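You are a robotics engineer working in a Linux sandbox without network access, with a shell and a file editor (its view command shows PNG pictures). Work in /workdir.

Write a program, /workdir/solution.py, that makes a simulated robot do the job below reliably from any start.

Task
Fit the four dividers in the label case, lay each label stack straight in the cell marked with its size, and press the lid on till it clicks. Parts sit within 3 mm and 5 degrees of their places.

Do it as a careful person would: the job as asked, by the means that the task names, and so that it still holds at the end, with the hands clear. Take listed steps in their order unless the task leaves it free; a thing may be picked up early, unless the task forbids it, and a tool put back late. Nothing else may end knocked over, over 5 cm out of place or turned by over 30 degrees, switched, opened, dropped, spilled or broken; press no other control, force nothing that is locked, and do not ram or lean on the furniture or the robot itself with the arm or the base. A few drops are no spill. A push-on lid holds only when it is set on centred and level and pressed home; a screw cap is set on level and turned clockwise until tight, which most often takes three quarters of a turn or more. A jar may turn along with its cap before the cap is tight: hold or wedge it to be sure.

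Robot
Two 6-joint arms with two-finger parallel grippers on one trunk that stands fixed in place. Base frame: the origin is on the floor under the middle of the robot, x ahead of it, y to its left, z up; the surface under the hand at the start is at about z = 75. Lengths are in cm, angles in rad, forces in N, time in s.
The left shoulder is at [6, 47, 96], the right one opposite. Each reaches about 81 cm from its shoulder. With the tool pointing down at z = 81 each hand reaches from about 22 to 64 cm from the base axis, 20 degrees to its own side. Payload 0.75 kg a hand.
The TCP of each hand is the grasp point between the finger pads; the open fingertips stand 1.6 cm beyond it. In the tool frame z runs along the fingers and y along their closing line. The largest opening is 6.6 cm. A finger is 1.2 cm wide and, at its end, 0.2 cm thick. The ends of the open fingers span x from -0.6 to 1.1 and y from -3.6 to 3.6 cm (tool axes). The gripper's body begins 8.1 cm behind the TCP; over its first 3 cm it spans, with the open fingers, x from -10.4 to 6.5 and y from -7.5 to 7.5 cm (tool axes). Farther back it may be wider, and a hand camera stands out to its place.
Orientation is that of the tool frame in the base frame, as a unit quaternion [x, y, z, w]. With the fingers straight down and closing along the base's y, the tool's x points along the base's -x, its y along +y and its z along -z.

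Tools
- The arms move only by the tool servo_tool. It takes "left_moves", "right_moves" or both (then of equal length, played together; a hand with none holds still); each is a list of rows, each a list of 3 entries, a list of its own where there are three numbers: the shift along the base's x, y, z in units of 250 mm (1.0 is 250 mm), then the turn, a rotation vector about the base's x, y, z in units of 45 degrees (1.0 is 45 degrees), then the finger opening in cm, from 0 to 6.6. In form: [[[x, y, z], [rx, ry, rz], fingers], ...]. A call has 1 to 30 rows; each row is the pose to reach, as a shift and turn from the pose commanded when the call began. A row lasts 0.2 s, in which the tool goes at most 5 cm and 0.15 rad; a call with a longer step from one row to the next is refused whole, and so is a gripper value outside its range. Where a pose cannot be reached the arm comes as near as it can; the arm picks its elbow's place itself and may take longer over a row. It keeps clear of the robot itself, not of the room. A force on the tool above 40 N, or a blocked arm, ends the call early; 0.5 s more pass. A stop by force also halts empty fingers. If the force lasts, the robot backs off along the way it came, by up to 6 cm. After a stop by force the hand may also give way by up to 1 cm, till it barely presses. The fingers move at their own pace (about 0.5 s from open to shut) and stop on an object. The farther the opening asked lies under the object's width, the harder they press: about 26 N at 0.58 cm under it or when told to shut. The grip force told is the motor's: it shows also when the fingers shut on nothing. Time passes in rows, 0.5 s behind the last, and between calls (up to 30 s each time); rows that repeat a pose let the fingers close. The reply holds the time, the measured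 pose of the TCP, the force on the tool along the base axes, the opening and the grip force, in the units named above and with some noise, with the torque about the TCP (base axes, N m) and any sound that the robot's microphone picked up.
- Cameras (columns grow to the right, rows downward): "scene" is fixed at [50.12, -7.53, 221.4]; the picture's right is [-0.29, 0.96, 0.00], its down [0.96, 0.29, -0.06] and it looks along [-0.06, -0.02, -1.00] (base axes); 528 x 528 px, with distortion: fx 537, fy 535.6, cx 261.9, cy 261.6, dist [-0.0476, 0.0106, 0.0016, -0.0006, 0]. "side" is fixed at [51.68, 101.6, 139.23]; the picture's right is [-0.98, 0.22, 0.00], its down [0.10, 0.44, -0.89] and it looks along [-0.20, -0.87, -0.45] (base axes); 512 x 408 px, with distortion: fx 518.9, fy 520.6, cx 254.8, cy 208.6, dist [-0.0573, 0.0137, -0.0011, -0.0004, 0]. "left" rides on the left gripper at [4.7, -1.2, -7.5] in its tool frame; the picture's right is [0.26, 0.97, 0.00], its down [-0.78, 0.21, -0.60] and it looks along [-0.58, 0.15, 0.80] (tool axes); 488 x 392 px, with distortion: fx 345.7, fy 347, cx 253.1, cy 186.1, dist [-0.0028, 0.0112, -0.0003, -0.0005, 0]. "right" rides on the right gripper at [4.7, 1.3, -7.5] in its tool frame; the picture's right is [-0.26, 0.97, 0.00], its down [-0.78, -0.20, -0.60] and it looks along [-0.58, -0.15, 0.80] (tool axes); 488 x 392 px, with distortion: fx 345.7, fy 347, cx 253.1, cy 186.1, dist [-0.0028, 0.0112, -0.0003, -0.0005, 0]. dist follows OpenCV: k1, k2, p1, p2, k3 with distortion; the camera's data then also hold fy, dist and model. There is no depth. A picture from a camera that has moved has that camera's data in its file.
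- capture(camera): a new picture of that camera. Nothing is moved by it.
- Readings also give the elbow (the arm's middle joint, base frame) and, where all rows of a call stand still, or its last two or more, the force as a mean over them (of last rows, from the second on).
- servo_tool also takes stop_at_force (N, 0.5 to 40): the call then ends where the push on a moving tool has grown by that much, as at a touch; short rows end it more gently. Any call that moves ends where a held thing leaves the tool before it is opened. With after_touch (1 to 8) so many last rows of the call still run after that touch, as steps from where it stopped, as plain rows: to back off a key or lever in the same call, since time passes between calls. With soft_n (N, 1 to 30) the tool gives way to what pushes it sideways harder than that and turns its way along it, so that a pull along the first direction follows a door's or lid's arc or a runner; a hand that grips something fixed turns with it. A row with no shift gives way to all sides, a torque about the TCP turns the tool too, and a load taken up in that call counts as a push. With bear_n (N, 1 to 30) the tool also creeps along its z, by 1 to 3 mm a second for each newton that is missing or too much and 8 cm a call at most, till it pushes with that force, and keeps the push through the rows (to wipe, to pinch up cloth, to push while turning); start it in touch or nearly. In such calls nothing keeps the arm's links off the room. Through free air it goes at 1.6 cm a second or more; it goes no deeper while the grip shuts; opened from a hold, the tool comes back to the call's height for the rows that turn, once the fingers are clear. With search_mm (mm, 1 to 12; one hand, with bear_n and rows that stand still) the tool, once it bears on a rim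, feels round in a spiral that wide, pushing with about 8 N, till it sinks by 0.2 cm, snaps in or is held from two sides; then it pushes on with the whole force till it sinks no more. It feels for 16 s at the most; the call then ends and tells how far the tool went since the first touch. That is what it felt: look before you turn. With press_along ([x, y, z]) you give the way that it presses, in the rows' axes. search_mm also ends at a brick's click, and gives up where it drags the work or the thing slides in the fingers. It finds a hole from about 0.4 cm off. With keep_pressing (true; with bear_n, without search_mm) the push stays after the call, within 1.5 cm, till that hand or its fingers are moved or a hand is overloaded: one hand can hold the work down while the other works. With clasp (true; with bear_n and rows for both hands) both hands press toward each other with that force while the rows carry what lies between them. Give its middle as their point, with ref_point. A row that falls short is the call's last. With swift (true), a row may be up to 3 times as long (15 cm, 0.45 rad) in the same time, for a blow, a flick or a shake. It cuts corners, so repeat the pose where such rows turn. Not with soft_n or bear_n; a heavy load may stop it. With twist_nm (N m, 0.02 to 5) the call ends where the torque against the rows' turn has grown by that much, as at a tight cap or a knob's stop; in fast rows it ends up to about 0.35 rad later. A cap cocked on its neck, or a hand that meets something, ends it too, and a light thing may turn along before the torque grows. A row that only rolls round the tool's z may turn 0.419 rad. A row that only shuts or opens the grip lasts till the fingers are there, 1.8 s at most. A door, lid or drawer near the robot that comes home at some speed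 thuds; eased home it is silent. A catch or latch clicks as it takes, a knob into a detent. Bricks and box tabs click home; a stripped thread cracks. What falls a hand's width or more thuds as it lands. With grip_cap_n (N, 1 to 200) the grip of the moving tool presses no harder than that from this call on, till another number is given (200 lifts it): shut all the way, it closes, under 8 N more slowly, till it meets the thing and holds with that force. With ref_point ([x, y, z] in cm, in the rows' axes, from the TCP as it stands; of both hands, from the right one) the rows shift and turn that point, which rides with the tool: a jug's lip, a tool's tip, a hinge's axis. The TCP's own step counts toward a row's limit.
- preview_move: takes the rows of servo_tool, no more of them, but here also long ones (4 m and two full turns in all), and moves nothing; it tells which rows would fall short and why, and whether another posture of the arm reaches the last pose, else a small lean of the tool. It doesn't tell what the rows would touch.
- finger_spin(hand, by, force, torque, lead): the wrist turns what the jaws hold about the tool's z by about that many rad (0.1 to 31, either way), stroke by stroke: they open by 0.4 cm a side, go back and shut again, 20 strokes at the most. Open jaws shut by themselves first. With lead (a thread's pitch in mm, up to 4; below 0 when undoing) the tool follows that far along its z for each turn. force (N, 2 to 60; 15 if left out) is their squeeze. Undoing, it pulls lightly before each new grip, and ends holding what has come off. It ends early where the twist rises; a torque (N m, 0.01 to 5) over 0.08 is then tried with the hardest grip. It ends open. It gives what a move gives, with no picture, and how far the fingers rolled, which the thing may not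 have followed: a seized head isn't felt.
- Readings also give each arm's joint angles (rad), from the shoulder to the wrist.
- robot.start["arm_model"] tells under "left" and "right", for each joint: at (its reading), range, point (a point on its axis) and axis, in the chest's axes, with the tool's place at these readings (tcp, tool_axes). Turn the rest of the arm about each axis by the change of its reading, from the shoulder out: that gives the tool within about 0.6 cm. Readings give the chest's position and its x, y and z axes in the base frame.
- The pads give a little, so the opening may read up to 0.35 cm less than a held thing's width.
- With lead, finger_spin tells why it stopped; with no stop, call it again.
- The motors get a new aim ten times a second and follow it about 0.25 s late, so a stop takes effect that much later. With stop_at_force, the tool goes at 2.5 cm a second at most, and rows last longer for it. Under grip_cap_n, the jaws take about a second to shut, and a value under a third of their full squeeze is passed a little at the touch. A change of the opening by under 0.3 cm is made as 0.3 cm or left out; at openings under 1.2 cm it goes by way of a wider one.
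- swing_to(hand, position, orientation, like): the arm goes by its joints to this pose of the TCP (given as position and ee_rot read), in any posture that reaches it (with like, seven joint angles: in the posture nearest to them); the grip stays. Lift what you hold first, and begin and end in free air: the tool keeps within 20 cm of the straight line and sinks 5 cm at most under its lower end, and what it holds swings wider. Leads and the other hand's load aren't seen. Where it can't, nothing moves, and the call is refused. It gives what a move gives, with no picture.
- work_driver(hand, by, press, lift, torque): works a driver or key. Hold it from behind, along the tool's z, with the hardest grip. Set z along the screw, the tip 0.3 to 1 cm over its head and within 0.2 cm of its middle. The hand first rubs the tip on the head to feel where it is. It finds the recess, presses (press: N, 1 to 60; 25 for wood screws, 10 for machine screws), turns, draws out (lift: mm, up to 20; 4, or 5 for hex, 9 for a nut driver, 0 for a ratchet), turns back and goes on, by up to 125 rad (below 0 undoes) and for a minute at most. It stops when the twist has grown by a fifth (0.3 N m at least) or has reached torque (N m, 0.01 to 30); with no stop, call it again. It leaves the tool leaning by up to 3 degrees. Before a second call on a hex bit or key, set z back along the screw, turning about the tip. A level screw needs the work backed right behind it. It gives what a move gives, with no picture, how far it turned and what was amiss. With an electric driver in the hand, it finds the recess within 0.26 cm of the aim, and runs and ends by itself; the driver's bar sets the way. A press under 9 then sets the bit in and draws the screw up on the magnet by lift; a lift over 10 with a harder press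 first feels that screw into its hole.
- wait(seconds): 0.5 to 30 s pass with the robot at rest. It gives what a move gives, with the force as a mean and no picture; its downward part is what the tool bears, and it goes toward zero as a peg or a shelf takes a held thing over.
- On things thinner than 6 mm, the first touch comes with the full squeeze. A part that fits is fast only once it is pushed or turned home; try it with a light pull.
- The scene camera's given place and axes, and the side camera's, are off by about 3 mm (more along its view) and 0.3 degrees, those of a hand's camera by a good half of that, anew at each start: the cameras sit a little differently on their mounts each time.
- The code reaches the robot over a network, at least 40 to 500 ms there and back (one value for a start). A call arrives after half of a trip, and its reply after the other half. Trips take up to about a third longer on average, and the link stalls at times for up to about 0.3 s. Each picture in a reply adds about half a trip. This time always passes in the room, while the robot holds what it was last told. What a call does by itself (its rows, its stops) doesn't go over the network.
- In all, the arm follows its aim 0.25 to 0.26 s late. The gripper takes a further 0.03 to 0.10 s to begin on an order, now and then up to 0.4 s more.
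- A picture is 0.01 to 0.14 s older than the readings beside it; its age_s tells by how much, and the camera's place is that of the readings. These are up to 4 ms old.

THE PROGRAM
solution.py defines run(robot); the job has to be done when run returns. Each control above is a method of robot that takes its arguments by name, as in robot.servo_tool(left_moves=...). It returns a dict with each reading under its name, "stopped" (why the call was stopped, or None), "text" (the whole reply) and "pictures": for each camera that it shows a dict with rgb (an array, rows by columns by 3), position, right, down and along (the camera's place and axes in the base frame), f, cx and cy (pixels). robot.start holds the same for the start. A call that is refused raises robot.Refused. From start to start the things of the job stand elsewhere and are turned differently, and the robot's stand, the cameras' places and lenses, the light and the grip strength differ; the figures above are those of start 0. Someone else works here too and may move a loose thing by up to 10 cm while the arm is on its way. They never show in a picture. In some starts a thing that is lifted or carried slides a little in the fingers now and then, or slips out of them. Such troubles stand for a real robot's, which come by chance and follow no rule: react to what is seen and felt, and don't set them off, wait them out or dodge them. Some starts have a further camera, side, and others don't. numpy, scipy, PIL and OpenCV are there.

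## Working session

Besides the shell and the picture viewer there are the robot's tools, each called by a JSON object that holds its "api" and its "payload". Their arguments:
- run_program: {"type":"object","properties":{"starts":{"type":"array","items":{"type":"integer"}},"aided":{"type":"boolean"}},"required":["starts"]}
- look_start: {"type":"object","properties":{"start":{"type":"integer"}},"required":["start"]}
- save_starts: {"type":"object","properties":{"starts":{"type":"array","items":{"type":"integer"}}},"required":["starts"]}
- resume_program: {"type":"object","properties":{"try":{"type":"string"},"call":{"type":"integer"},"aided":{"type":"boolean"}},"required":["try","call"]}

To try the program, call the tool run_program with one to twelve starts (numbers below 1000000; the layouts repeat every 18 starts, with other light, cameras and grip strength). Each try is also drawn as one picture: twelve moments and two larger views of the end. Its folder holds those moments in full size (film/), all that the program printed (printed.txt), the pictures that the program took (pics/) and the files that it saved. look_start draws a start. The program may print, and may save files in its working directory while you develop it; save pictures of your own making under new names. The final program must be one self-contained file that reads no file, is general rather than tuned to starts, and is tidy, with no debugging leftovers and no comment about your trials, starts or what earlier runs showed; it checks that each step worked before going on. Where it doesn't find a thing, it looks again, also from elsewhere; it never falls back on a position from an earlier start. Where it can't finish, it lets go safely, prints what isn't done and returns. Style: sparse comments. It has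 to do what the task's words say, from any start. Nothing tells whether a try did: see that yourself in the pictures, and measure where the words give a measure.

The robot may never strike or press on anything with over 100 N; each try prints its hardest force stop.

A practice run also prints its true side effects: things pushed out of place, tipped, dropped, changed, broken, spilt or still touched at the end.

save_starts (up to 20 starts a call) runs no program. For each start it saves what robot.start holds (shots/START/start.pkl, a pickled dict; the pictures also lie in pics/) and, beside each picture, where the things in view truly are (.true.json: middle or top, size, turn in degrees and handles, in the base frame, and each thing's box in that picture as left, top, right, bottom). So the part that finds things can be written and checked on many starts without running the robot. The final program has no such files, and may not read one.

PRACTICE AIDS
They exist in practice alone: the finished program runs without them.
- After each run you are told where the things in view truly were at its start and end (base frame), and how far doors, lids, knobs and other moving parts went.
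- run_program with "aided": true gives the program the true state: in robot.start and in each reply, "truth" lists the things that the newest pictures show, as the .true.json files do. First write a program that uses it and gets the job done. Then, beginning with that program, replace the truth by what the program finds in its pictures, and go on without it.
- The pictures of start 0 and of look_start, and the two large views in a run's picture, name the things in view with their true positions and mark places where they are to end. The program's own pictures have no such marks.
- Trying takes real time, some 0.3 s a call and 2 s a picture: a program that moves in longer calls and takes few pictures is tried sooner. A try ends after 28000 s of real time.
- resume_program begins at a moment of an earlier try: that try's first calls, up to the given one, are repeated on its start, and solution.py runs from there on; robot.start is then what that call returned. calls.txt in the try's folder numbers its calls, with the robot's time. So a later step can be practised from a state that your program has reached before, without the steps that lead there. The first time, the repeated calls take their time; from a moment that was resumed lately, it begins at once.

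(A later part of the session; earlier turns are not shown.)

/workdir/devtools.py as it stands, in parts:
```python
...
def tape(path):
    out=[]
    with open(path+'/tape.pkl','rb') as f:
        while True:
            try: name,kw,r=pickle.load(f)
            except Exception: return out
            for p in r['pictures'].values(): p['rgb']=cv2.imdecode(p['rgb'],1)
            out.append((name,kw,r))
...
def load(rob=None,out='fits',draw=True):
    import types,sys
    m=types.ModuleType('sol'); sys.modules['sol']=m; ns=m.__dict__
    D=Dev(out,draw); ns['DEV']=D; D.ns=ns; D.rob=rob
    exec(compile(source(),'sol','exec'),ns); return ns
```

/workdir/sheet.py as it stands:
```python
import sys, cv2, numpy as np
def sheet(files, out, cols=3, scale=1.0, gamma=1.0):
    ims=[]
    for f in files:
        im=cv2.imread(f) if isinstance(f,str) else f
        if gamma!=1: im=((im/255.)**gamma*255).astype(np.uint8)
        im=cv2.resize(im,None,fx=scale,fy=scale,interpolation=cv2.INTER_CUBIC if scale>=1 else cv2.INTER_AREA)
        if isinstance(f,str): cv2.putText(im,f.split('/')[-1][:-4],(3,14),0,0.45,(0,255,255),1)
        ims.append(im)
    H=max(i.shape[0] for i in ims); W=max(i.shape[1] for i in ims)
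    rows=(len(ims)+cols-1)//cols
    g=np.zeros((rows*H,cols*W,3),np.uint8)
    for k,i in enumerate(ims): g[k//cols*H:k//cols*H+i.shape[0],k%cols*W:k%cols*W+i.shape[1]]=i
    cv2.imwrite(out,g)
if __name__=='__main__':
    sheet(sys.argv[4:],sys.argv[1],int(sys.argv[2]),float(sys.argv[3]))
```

```bash
cd /workdir; for s in 0 2 6 15; do echo "--- $s"; grep -v "^  " runs/009_start$s/log.txt | sed -n '13,$p' | cut -c1-170 | tail -7;  grep -B4 TROUBLE runs/009_start$s/log.txt | head -4| cut -c1-200; done; sed -n '/== lid/,$p' runs/009_start9/log.txt | cut -c1-150 | tail -42
```

```text
--- 0
c109 == short divider
stuck [ 0.15  0.15  1.5   0.33 -0.27  0.1 ]
placed [-0.04 -0.05 -0.07  0.46  0.09 -0.03]
c156 == XL
placed [ 0.06  0.01 -0.01 -0.23  0.02 -0.07]
c180 == S
TROUBLE the S is not in sight
  t268 c181 r n6 [44.1  5.2 83.9] err [-2.8  1.4 -1.2] [-0.1 -0.3 -0.3] F [ 1. -0.  1.] g 6.59  
  t268 c181 l n6 [33.9 28.7 91.7] err [-0.8  0.3  1.5] [-0.   0.2 -0.4] F [ 5. -2. -1.] g 6.59  
  fit97 r S n76 share 0.22 rms 0.40 sur 9 FAIL
  fit98 r S n76 share 0.33 rms 0.50 sur 11 FAIL
--- 2
c8 == long divider
placed [ 0.85 -0.72 -1.16 -1.28 -1.44 -0.04]
c39 == long divider
TROUBLE the right arm was stopped: stopped in row 4 (right hand): the force on the tool passed its limit at 40 N (the readings are from after the stop); the commanded pos
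  t88 c54 r n1 [ 33.6 -14.4  79. ] err [0.2 6.5 5.1] [ 0.8 -0.8  0.2] F [-0.  3. 16.] g 0.21  
  t88 c55 r n1 [ 33.6 -14.4  79. ] err [0.3 6.4 5. ] [ 1.2 -0.6  0.2] F [-1.  5. 19.] g 0.21  
  t89 c56 r n1 [ 33.6 -14.4  79. ] err [0.4 6.2 5. ] [ 1.2 -0.6  0.2] F [-2.  6. 21.] g 0.21  
  t91 c57 r n4 [ 33.6 -14.4  79. ] err [ 0.6  6.4 14.2] [ 1.1 -0.7  0.3] F [-1. -1.  4.] g 0.21 stopped in row 4 (right hand): the force on the tool passed its limit at 40 N (the readings are from aft
--- 6
placed [-0.53 -0.01 -0.13 -0.08  0.08  0.04]
c229 == 6XL
placed [-0.06 -0.16 -0.09 -0.24 -0.18 -0.11]
c255 == M
placed [-0.54  0.1  -0.08  0.07 -0.24 -0.02]
c278 == L
TROUBLE the right arm was stopped: stopped in row 1 (right hand): the force on the tool passed its limit at 40 N (the readings are from after the stop); the commanded pos
  t420 c310 r n1 [46.4 -9.1 78.3] err [ 0.8 -0.3  0.5] [-0.1 -0.2  0. ] F [-4. -3.  1.] g 2.65  
  t421 c311 r n1 [46.4 -9.  78.1] err [0.9 1.  1.7] [ 0.3 -0.1 -0. ] F [-2. -0.  4.] g 2.64  
  down [ 0.09  0.12  0.07  0.31 -0.08 -0.02]
  t422 c312 r n2 [46.5 -8.9 78.3] err [0. 0. 0.] [0. 0. 0.] F [2. 2. 1.] g 3.24 stopped in row 1 (right hand): the force on the tool passed its limit at 40 N (the readings are from after the stop); th
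--- 15
c322 == XXL
placed [ 0.16 -0.3   0.1  -0.36 -0.31  0.03]
c344 == lid
press 5 [ 0.1   0.22  0.52  0.6   0.   -0.09] [ 1.2  3.  12.3]
press 12 [ 0.11  0.2   0.5   0.59 -0.16 -0.17] [ 2.4  3.2 21.3]
press 20 [ 0.11  0.19  0.49  0.59 -0.15 -0.24] [ 2.9  5.4 32.3]
TROUBLE the right arm was stopped: stopped in row 10 (right hand): the force on the tool passed its limit at 43 N (the readings are from after the stop); the commanded po
press 12 [ 0.11  0.2   0.5   0.59 -0.16 -0.17] [ 2.4  3.2 21.3]
  t460 c369 r n8 [32.5 -0.5 80.7] err [0.9 1.6 4.8] [ 0.6 -0.2 -0.2] F [ 3.  5. 32.] g 1.33  
press 20 [ 0.11  0.19  0.49  0.59 -0.15 -0.24] [ 2.9  5.4 32.3]
  t463 c370 r n10 [32.5 -0.5 80.7] err [0.8 1.9 5.2] [ 0.7 -0.3 -0.2] F [-0.  1.  4.] g 1.33 stopped in row 10 (right hand): the force on the tool passed its limit at 43 N (the readings are from after
  t422 c334 r n14 [ 44.6 -62.7  84.9] err [-1.6  3.8  2. ] [ 1.1  0.1 -0.2] F [ 1. -0.  2.] g 6.59  
  t422 c334 l n14 [34.1 16.8 91.4] err [ 0.7  1.1 -1.5] [ 0.5 -0.1 -0.1] F [ 1. -0.  1.] g 4.44  
  fit160 r lid n54 share 0.66 rms 0.58 sur 2 
  t424 c336 r n3 [ 44.3 -62.7  81.1] err [-0.4  1.3 -0.6] [-0.1 -0.   0.5] F [ 1. -0.  3.] g 6.59  
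  fit161 r lid n54 share 0.59 rms 0.60 sur 2 
  t425 c338 r n2 [ 44.3 -62.7  80.5] err [0.  0.9 0. ] [ 0.1 -0.1  0.2] F [-1. -0.  1.] g 4.29  
  t426 c339 r n3 [ 44.3 -62.8  78.7] err [-0.6 -0.4  0.1] [0.  0.  0.3] F [0. 0. 2.] g 3.4  
  t427 c340 r n2 [ 44.2 -62.8  78.7] err [0. 0. 0.] [0. 0. 0.] F [ 0. -0.  5.] g 1.33  
  t429 c341 r n4 [ 44.3 -63.   81.6] err [ 0.9 -1.3 -0.1] [ 0.1  0.1 -0.4] F [-0. -0. -4.] g 1.33  
  t435 c342 r n26 [ 47.8 -23.9  84.1] err [-1.2 -3.2 -3.1] [-1.3  0.2  0.1] F [0. 0. 0.] g 1.33  
  t435 c342 l n26 [37.8 -8.6 89.8] err [-1.5 -0.4 -7.3] [ 2.6  2.2 -0.3] F [-3.  5.  1.] g 4.44  
  fit162 l case n95 share 0.95 rms 0.27 sur 0 
  fit163 l lid n79 share 0.84 rms 0.52 sur 2 
  rel [-0.21 -0.25  3.66 -1.33  0.21  0.13]
  t437 c345 r n6 [ 47.9 -23.8  82.2] err [ 0.2 -1.7  0.5] [-0.3  0.   0. ] F [0. 1. 1.] g 1.33  
  t437 c345 l n6 [44.3 -2.4 90.3] err [ 3.2  0.1 -2.7] [-0.7  1.4  0.4] F [ 7. -8. -1.] g 4.44  
  fit164 l case n68 share 0.91 rms 0.22 sur 0 
  fit165 l lid n83 share 0.50 rms 0.66 sur 4 
  rel [ 0.12  0.01  1.75 -0.62 -0.3   0.21]
  t439 c348 r n1 [ 47.9 -23.8  81.8] err [0.5 0.3 0.6] [-0.1 -0.3  0.2] F [1. 0. 2.] g 1.33  
  fit166 l lid n79 share 0.88 rms 0.42 sur 6 
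  rel [ 0.05 -0.15  1.49 -0.58 -0.07  0.32]
  t441 c351 r n4 [ 48.  -23.7  81. ] err [1.7 0.3 3.2] [ 0.4 -0.4 -0.2] F [-2. -2.  6.] g 1.33  
  fit167 l lid n85 share 0.66 rms 0.38 sur 1 
  rel [ 0.17  0.05  0.62  0.03 -0.45 -0.26]
  t442 c354 r n4 [ 48.  -23.7  80.7] err [1.6 0.6 3.6] [ 0.4 -0.5 -0.1] F [ 0.  0. 15.] g 1.33  
press 5 [ 0.2   0.08  0.36  0.43 -0.56 -0.11] [ 0.5  0.5 15.1]
  t444 c355 r n5 [ 48.  -23.7  80.6] err [1.7 0.3 2.8] [ 0.4 -0.5 -0.1] F [ 2.  2. 22.] g 1.33  heard: snap
press 12 [ 0.21  0.04  0.28  0.43 -0.56 -0.12] [ 2.4  1.9 21.8]
  t446 c356 r n7 [ 48.  -23.7  80.6] err [1.7 0.2 2.7] [ 0.5 -0.4 -0.2] F [ 0. -1. 30.] g 1.33  
press 20 [ 0.2   0.04  0.28  0.44 -0.4  -0.19] [ 0.1 -1.3 29.5]
  t449 c357 r n9 [ 48.  -23.8  80.5] err [ 1.3 -0.2  1. ] [ 0.5 -0.6 -0.3] F [ 4.  2. 35.] g 1.33  
press 28 [ 0.16  0.01  0.11  0.5  -0.64 -0.29] [ 3.6  2.5 34.6]
  t451 c358 r n10 [ 48.  -23.8  80.4] err [ 1.2 -0.3  0.1] [ 0.4 -0.5 -0.3] F [ 8.  4. 36.] g 1.33  
press 34 [ 0.15 -0.01  0.01  0.43 -0.56 -0.29] [ 8.5  4.  35.6]
  t452 c359 r n2 [ 48.  -23.8  80.4] err [-0.2  0.3  0. ] [0.1 0.1 0. ] F [ 0. -0.  6.] g 1.33  
  t455 c360 r n2 [ 48.  -23.8  80.4] err [0. 0. 0.] [0. 0. 0.] F [-0. -0.  0.] g 3.51  
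  t456 c361 r n4 [ 48.1 -23.6  83.3] err [ 1.3  1.6 -0.4] [ 0.2 -0.1 -0.1] F [ 1.  1. -3.] g 3.51  
  fit168 l lid n117 share 0.84 rms 0.34 sur 3 
  rel [ 0.13  0.03  0.09  0.16 -0.05 -0.29]
  t466 c365 l n34 [ 11.9  22.3 101.5] err [-0.8 -0.1 17.1] [ 1.7  1.3 -1.1] F [ 0. -4.  1.] g 4.44  
  t466 c365 r n34 [ 12.4 -22.4 100.6] err [ 3.9 -0.8  8.6] [ 0.3 -1.1  0.1] F [ 1.  3. -0.] g 3.51  
```

```bash
cd /workdir && ls runs/009_start9 | head -12 | tr '\n' ' '; sed -n '/== L$/,/placed/p' runs/009_start9/log.txt | cut -c1-120 | tail -32; grep -E "^(placed|  down|c.* ==)" runs/009_start9/log.txt | sed -n '9,36p' | paste - - - | cut -c1-140;  sed -n '/== L$/,/TROUBLE/p' runs/009_start6/log.txt | tail -1 | cut -c1-500
```

```text
calls.txt film film.png fits job125.pkl job145.pkl job165.pkl job187.pkl job207.pkl job227.pkl job246.pkl job271.pkl   t316 c249 r n3 [48.8  3.3 80.5] err [ 2.6 -2.4 -1. ] [ 0.1  0.3 -0.3] F [-7. -5.  2.] g 6.59  
  fit131 r L n60 share 0.94 rms 0.28 sur 0 
  t318 c251 r n2 [48.7  3.7 79.9] err [1.6 1.1 0.3] [ 0.4 -0.3  0.2] F [1. 1. 1.] g 4.4  
  t319 c252 r n3 [48.4  3.4 77.8] err [-2.3 -1.6 -2.5] [-0.5  0.6  0.3] F [-1. -2.  2.] g 4.4  
  t320 c253 r n1 [48.6  3.6 77.9] err [ 0.3  0.3 -1.6] [ 0.  -0.1 -0.3] F [ 3.  1. -2.] g 4.4  
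  t321 c254 r n1 [48.6  3.7 78.3] err [-0.1  1.2  2.2] [ 0.  -0.1  0.1] F [-0. -0. -3.] g 4.4  
  t322 c255 r n1 [48.7  3.5 78.2] err [ 1.  -0.8  1.3] [ 0.   0.1 -0. ] F [ 6.  6. -1.] g 4.4  
  t323 c256 r n2 [48.7  3.4 77.9] err [0. 0. 0.] [0. 0. 0.] F [ 5.  4. -0.] g 2.63  
  t325 c257 r n4 [48.6  3.2 80.2] err [-1.  -1.9 -7.2] [-0.6  0.5 -0.1] F [ 2. -0. -3.] g 2.63  
  t328 c258 r n11 [ 53.1 -30.3  84.7] err [ 1.9  3.1 11.2] [ 1.1 -0.3 -0.3] F [ 6.  0. -3.] g 2.63  
  fit132 r case n110 share 0.97 rms 0.27 sur 3 
  fit133 r L n61 share 0.73 rms 0.37 sur 1 
  rel [ 0.01  0.29  6.71 -0.24 -0.25 -0.28]
  t330 c260 r n5 [ 52.5 -30.5  81. ] err [-4.7  1.  -0.1] [0.4 0.6 0.5] F [-2. -1.  2.] g 2.63  
  t330 c261 r n1 [ 53.2 -30.5  81.2] err [2.4 0.6 1.8] [ 0.2 -0.4 -0.3] F [-5. -0.  2.] g 2.63  
  t331 c262 r n1 [ 53.1 -30.6  80.9] err [ 0.7  0.1 -0.4] [ 0.1 -0.1 -0.2] F [ 0. -1.  1.] g 2.63  
  fit134 r case n52 share 0.75 rms 0.32 sur 0 
  fit135 r L n61 share 0.48 rms 0.41 sur 0 FAIL
  fit136 r L n51 share 0.69 rms 0.36 sur 1 
  rel [ 0.03 -0.03  2.95 -0.06 -0.45 -0.21]
  t333 c264 r n3 [ 53.2 -30.6  79.1] err [ 0.9 -0.3  1.4] [-0.1 -0.5 -0. ] F [-4. -0.  1.] g 2.63  
  t334 c265 r n2 [ 53.4 -30.5  78.6] err [3.6 0.4 4.7] [ 0.3 -0.8  0.2] F [-6. -1.  7.] g 2.63  
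  t335 c266 r n1 [ 53.1 -30.5  78.2] err [0.6 0.4 1.4] [ 0.1 -0.1  0. ] F [ 2. -1.  4.] g 2.63  
  t336 c267 r n1 [ 53.1 -30.4  78.2] err [-0.1  1.3  3.2] [ 0.1 -0.2  0.2] F [0. 0. 8.] g 2.63  
  down [-0.01  0.14  0.22  0.11 -0.16  0.24]
  t338 c268 r n2 [ 53.1 -30.4  78.2] err [0. 0. 0.] [0. 0. 0.] F [-2.  0.  2.] g 2.92  
  t339 c269 r n4 [ 52.8 -30.4  80.7] err [-2.3 -0.4 -5.3] [-0.3  0.9  0.1] F [ 2.  0. -2.] g 3.26  
  t340 c270 r n1 [ 53.  -30.4  83.8] err [1.8 0.5 1.2] [ 0.1 -0.1  0.1] F [ 2.  0. -4.] g 6.59  
  fit137 r case n171 share 0.87 rms 0.21 sur 5 
  fit138 r L n66 share 0.47 rms 0.61 sur 4 FAIL
  fit139 r L n66 share 0.68 rms 0.48 sur 2 
placed [-0.45  0.13  0.14  0.06 -0.18 -0.19]
c125 == XL	  down [-0.09  0.08 -0.03  0.27  0.17  0.06]	placed [-0.52  0.11  0.04  0.33 -0.19 -0.06]
c145 == S	  down [ 0.12  0.05  0.06  0.26 -0.06 -0.28]	placed [ 0.03  0.06  0.09  0.32 -0.08 -0.27]
c165 == 5XL	  down [ 0.19  0.12 -0.02  0.17 -0.1  -0.14]	placed [ 0.25  0.16 -0.06  0.2  -0.09 -0.19]
c187 == XXXL	  down [ 0.01  0.01  0.08  0.07 -0.09  0.02]	placed [ 0.03 -0.01 -0.    0.2  -0.07 -0.  ]
c207 == 6XL	  down [-0.    0.07  0.05  0.27  0.03 -0.01]	placed [0.06 0.06 0.05 0.26 0.12 0.01]
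c227 == M	  down [ 0.18  0.05  0.06 -0.01 -0.45 -0.03]	placed [ 0.41  0.05  0.01 -0.02 -0.24 -0.11]
c246 == L	  down [-0.01  0.14  0.22  0.11 -0.16  0.24]	placed [-0.45  0.13  0.14  0.06 -0.18 -0.19]
c271 == 4XL	  down [-0.05  0.05 -0.02  0.17  0.02 -0.21]	placed [-0.04  0.11  0.03  0.1  -0.03 -0.18]
c302 == XXL	  down [ 0.05 -0.1   0.15 -0.05 -0.1   0.12]	placed [ 0.04 -0.16  0.09  0.11 -0.1   0.34]
c333 == lid		
TROUBLE the right arm was stopped: stopped in row 1 (right hand): the force on the tool passed its limit at 40 N (the readings are from after the stop); the commanded pose is now the measured one
```

```bash
cd /workdir && d=runs/009_start9/fits; grep -E "^c.* ==|^placed|fit" runs/009_start9/log.txt | grep -B1 placed | grep fit | tail -9 | awk '{print $1}' | tr '\n' ' '; python3 sheet.py viz/a.png 3 0.62 $d/131.jpg $d/133.jpg $d/136.jpg $d/139.jpg $d/128.jpg $d/129.jpg
```

```text
fit89 fit97 fit105 fit113 fit121 fit129 fit139 fit149 fit159 
```

View /workdir/viz/a.png

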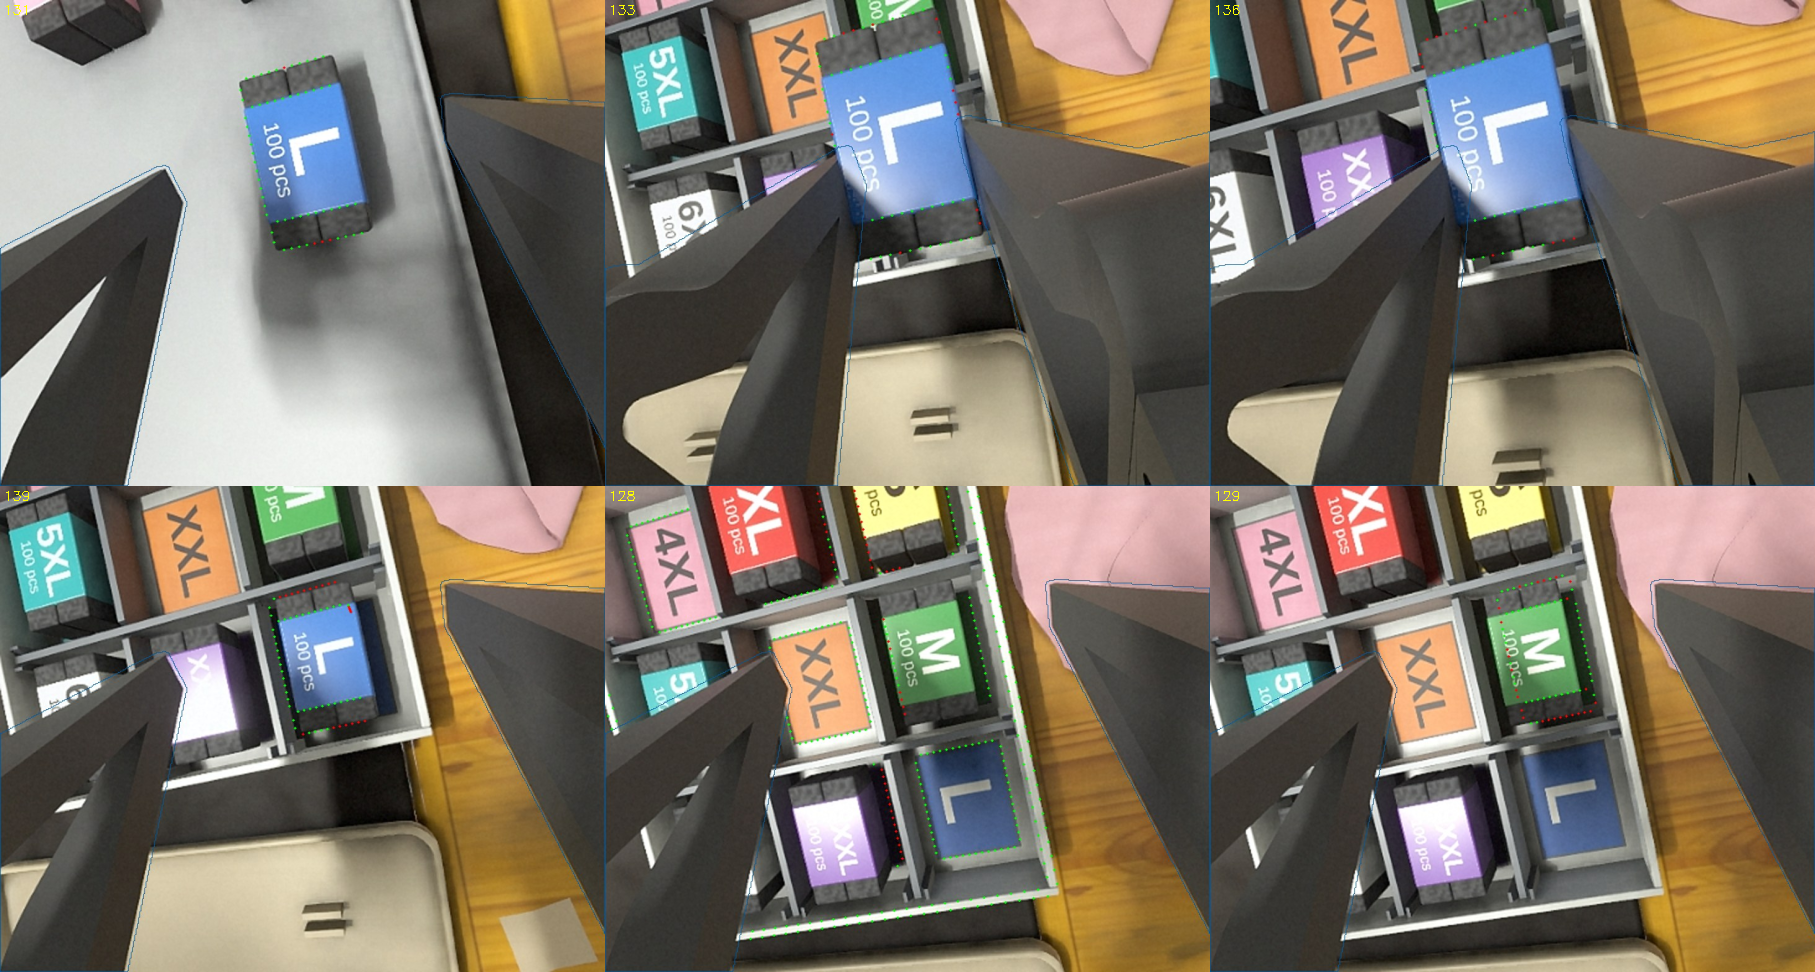

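```bash
cd /workdir && export OMP_NUM_THREADS=1; grep -H -E "^(rack|lid|case)" runs/009_start*/log.txt | cut -c10-60 | paste - - -; cat > t14.py <<'EOF'
import glob,devtools,numpy as np,cv2,pickle
from sheet import sheet
ns=devtools.load(None,'viz/fits'); ims=[]
for r in sorted(glob.glob('runs/009*')):
    with open(r+'/tape.pkl','rb') as f:
        pickle.load(f)
        while True:
            n,k,x=pickle.load(f)
            if 'scene' in x['pictures']: break
    p=x['pictures']['scene']; p['rgb']=cv2.imdecode(p['rgb'],1)
    pl=ns['Plan'](ns['View'](p),76.6); ims.append(pl.rgb[:200,30:400].astype(np.uint8)[:,:,::-1].copy())
sheet(ims,'viz/a.png',2,2.0)
EOF
python3 t14.py
```

```text
start0/log.txt:case 0.84 [ 47.  -11.5] 0.0	start0/log.txt:lid 0.88 [ 44. -51.] 3.0	start0/log.txt:rack 0.69 [ 43.25 -32.5 ] 2.0
start11/log.txt:case 0.73 [ 49.5  -11.75] -6.0	start11/log.txt:lid 0.86 [ 50.25 -52.25] 0.0	start11/log.txt:rack 0.64 [ 49.5  -33.75] 2.0
start15/log.txt:case 0.82 [33.25 -1.  ] 0.0	start15/log.txt:lid 0.87 [ 36.5 -39. ] 3.0	start15/log.txt:rack 0.7 [ 36.25 -21.  ] 2.0
start2/log.txt:case 0.79 [ 35.75 -11.  ] 0.0	start2/log.txt:lid 0.86 [ 35.  -50.5] 3.0	start2/log.txt:rack 0.27 [ 33.75 -35.5 ] 4.0
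start6/log.txt:case 0.82 [41.5  -1.25] 0.0	start6/log.txt:lid 0.87 [ 45.25 -41.  ] -3.0	start6/log.txt:rack 0.67 [ 46.  -22.5] -4.0
start9/log.txt:case 0.83 [ 48.   -23.75] 3.0	start9/log.txt:lid 0.87 [ 44.75 -62.75] -3.0	start9/log.txt:rack 0.72 [ 45.5  -44.25] -2.0
```

View /workdir/viz/a.png

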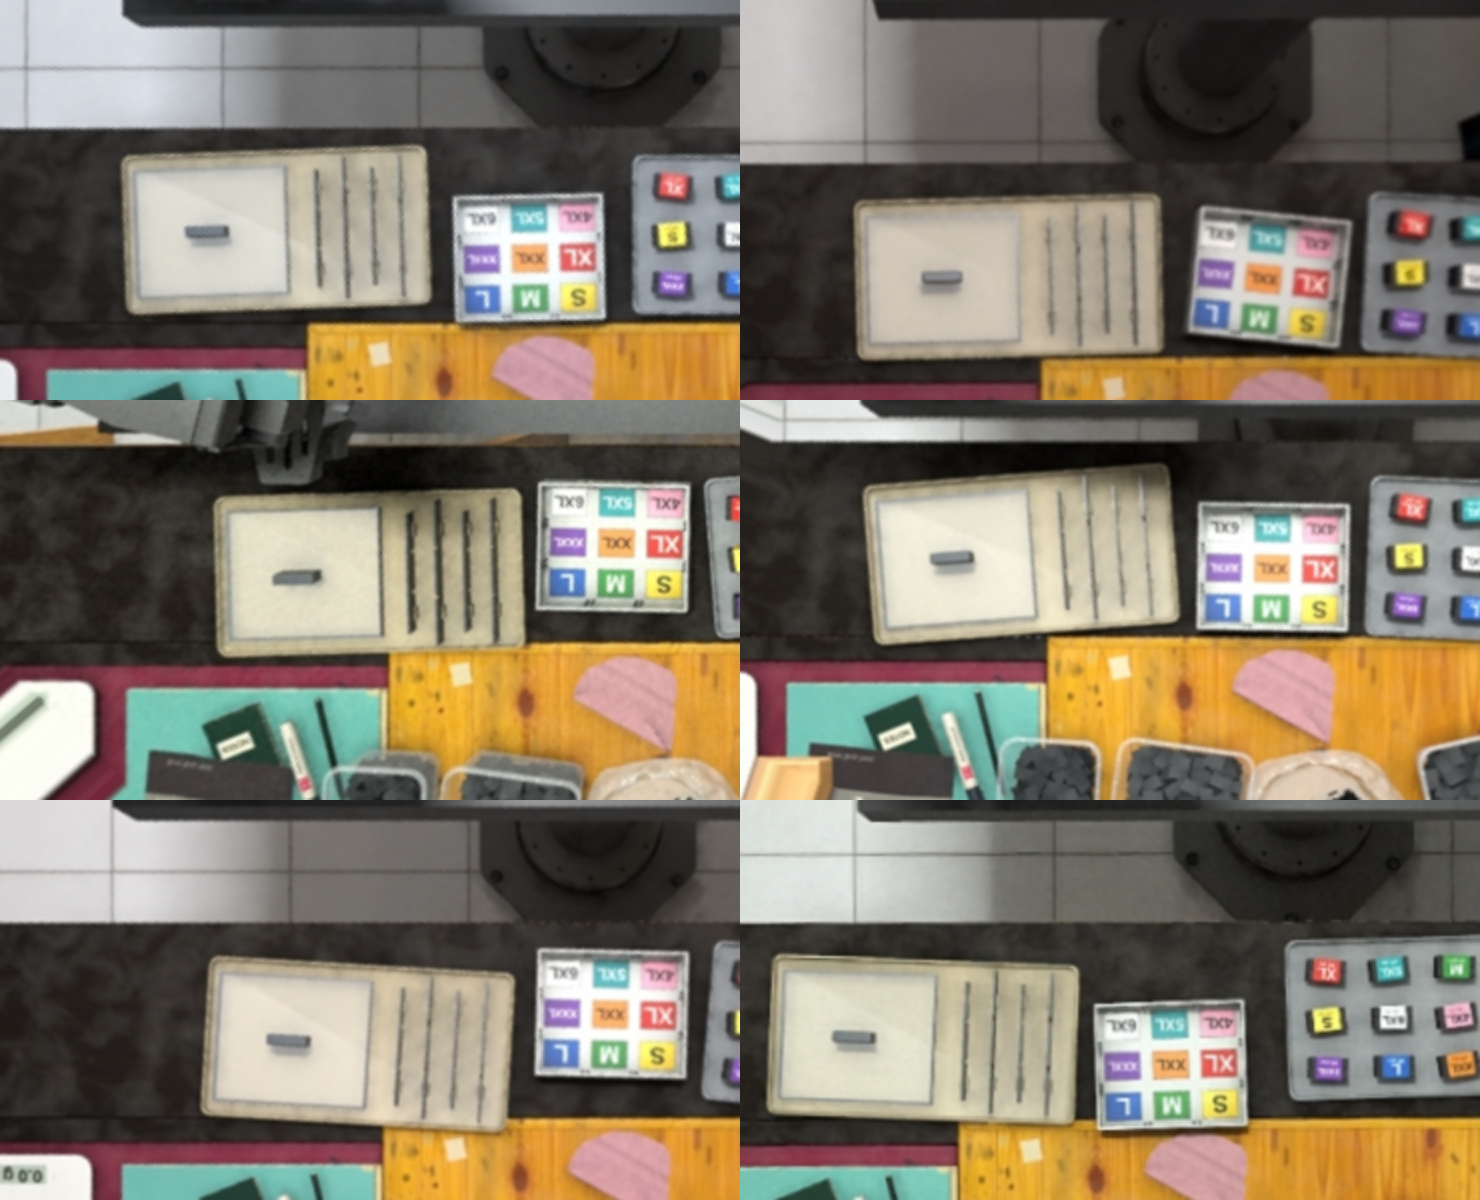

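```bash
cd /workdir && d=runs/009_start9/fits; e=runs/009_start15; sed -n '/== lid/,$p' $e/log.txt | grep -E "fit|rel" | cut -c1-70 | paste - - | head -12; n=$(sed -n '/== lid/,$p' $e/log.txt | grep -E "fit.* l lid" | sed 's/ *fit\([0-9]*\).*/\1/' | tail -3); python3 sheet.py viz/a.png 3 0.62 $d/161.jpg $d/163.jpg $d/165.jpg $(for k in $n; do echo $e/fits/$k.jpg; done)
```

```text
  fit178 r lid n54 share 0.67 rms 0.34 sur 6 	  fit179 r lid n54 share 0.24 rms 0.61 sur 1 FAIL
  fit180 r lid n54 share 0.51 rms 0.49 sur 1 	  fit181 l case n106 share 1.00 rms 0.19 sur 0 
  fit182 l lid n133 share 0.64 rms 0.36 sur 4 	  rel [ 0.09 -0.76  2.65 -1.81 -0.27 -0.61]
  fit183 l case n70 share 0.89 rms 0.27 sur 0 	  fit184 l lid n82 share 0.87 rms 0.53 sur 4 
  rel [-0.33  0.1   1.99 -1.04  0.32 -0.14]	  fit185 l lid n88 share 0.62 rms 0.63 sur 1 
  rel [ 0.03 -0.06  1.3  -0.3  -0.21 -0.17]	  fit186 l lid n88 share 0.65 rms 0.51 sur 2 
  rel [ 0.04  0.2   0.76 -0.41 -0.28 -0.06]	
```

View /workdir/viz/a.png

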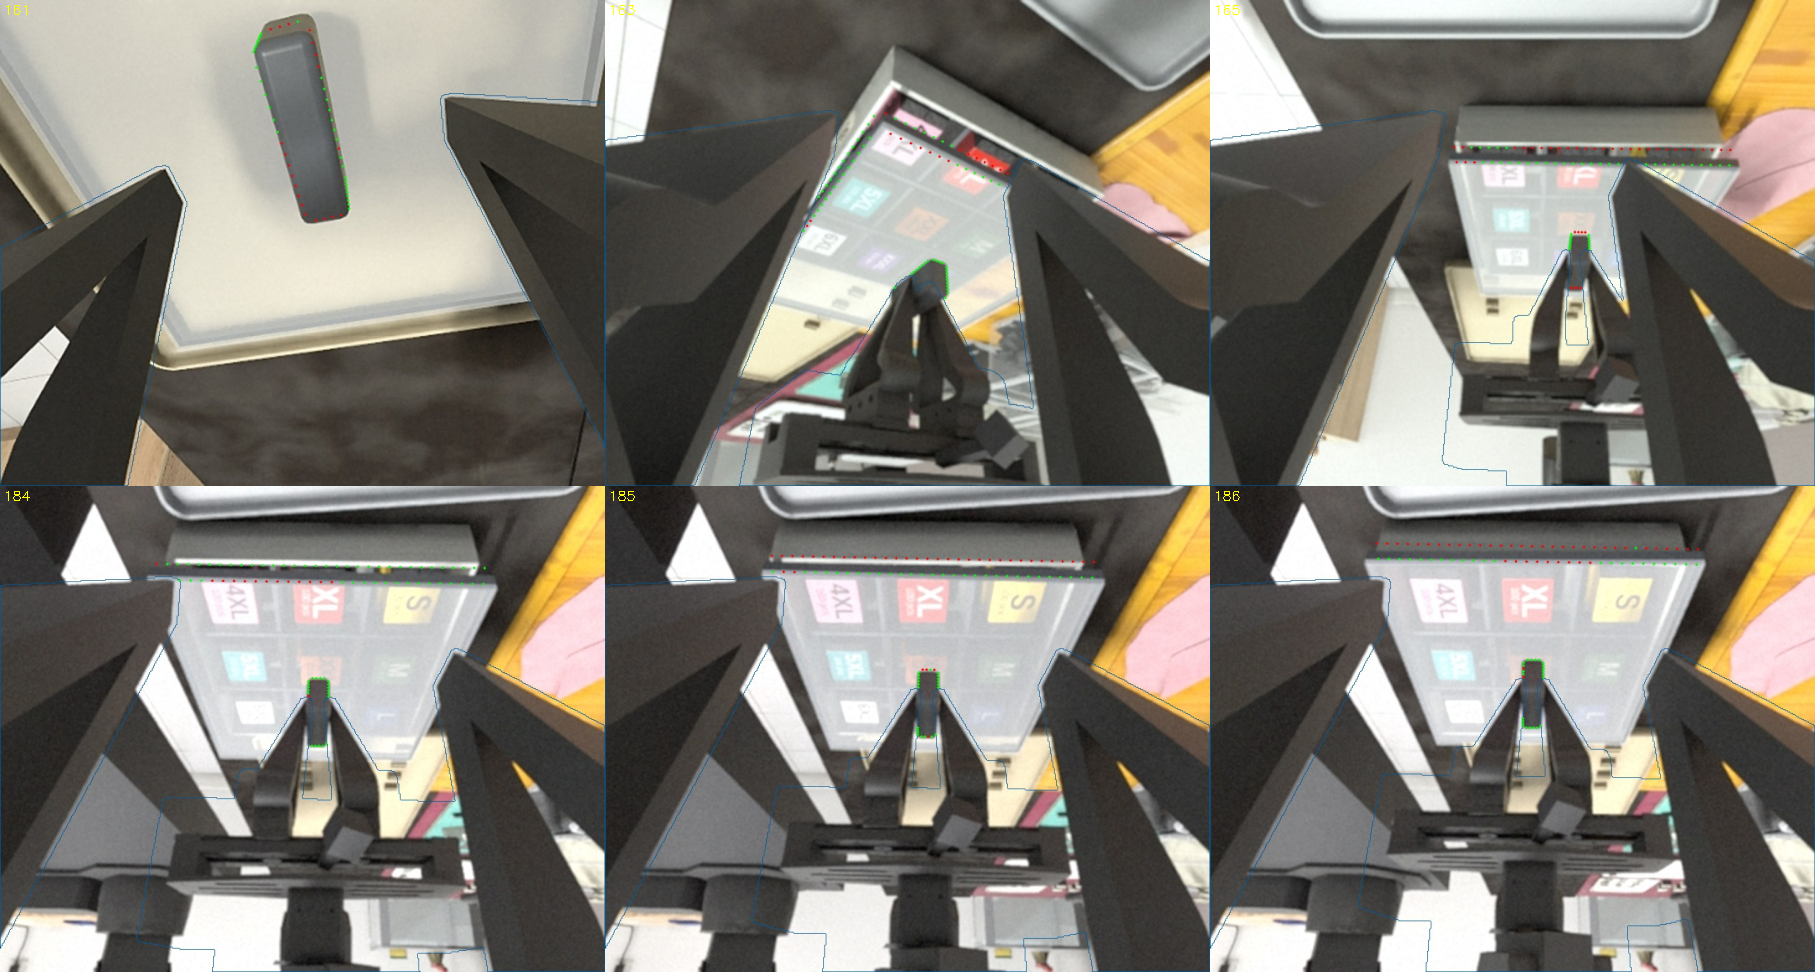

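```bash
cd /workdir && sed -n '/== lid/,$p' runs/009_start11/log.txt | grep -E "press|rel|snap" | cut -c1-130 | head -9; sed -n '/== lid/,$p' runs/009_start15/log.txt | grep -E " r n" | cut -c1-110 | tail -9 | head -5;  export OMP_NUM_THREADS=1; cat > t15.py <<'EOF'
import devtools,cv2,numpy as np
from sheet import sheet
ims=[]
for run,crop in (('runs/009_start15',(40,30,240,130)),('runs/009_start11',None)):
    t=devtools.tape(run); L=[(i,x[2]['pictures']['left']['rgb']) for i,x in enumerate(t) if 'left' in x[2]['pictures']]
    sel=L[-5:-1] if crop else L[-5:]
    print([i for i,_ in sel])
    for i,p in sel: ims.append(cv2.resize(p[10:190,100:420,::-1],None,fx=2,fy=2,interpolation=cv2.INTER_CUBIC))
sheet(ims,'viz/a.png',3,1)
EOF
python3 t15.py
```

```text
  rel [-0.09 -0.1   2.9  -2.1  -0.3   0.93]
  rel [ 0.38 -0.29  2.12 -0.64  0.37 -0.41]
  rel [-0.03 -0.02  1.17 -0.22 -0.27 -0.42]
  rel [-0.02 -0.08  0.66 -0.32 -0.24 -0.33]
press 5 [ 0.06  0.07  0.42  0.42 -0.34 -0.2 ] [-0.2  0.  13. ]
press 12 [ 0.04  0.05  0.41  0.51 -0.27 -0.03] [-0.7 -0.3 18.2]
press 20 [ 0.04  0.02  0.39  0.27 -0.18 -0.01] [-0.3 -0.4 26.3]
  t578 c439 r n9 [ 49.9 -12.4  80.7] err [ 0.2 -0.1  1.3] [ 0.5 -0.3 -0.2] F [ 9.  6. 37.] g 1.34  heard: snap
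press 28 [ 0.04  0.02  0.13  0.5  -0.26 -0.2 ] [ 9.   5.9 36.9]
  t451 c359 r n1 [32.7 -0.6 81.5] err [2.8 0.7 0.1] [ 0.3 -0.2 -0.3] F [ 4.  7. -3.] g 1.33  
  t452 c360 r n1 [32.5 -0.5 81.6] err [0.2 1.6 0.3] [0.5 0.1 0. ] F [ 3.  5. -4.] g 1.33  
  t452 c361 r n1 [32.5 -0.7 81.5] err [-0.1 -0.6  0. ] [-0.1 -0.1  0. ] F [ 3.  4. -2.] g 1.33  
  t454 c364 r n4 [32.5 -0.5 80.9] err [0.1 1.8 4. ] [ 0.3 -0.3 -0. ] F [2. 2. 4.] g 1.33  
  t456 c367 r n4 [32.6 -0.5 80.7] err [1.  1.9 5.2] [ 0.6  0.  -0.1] F [ 1.  3. 12.] g 1.33  
[355, 358, 363, 366]
[424, 427, 432, 435, 445]
```

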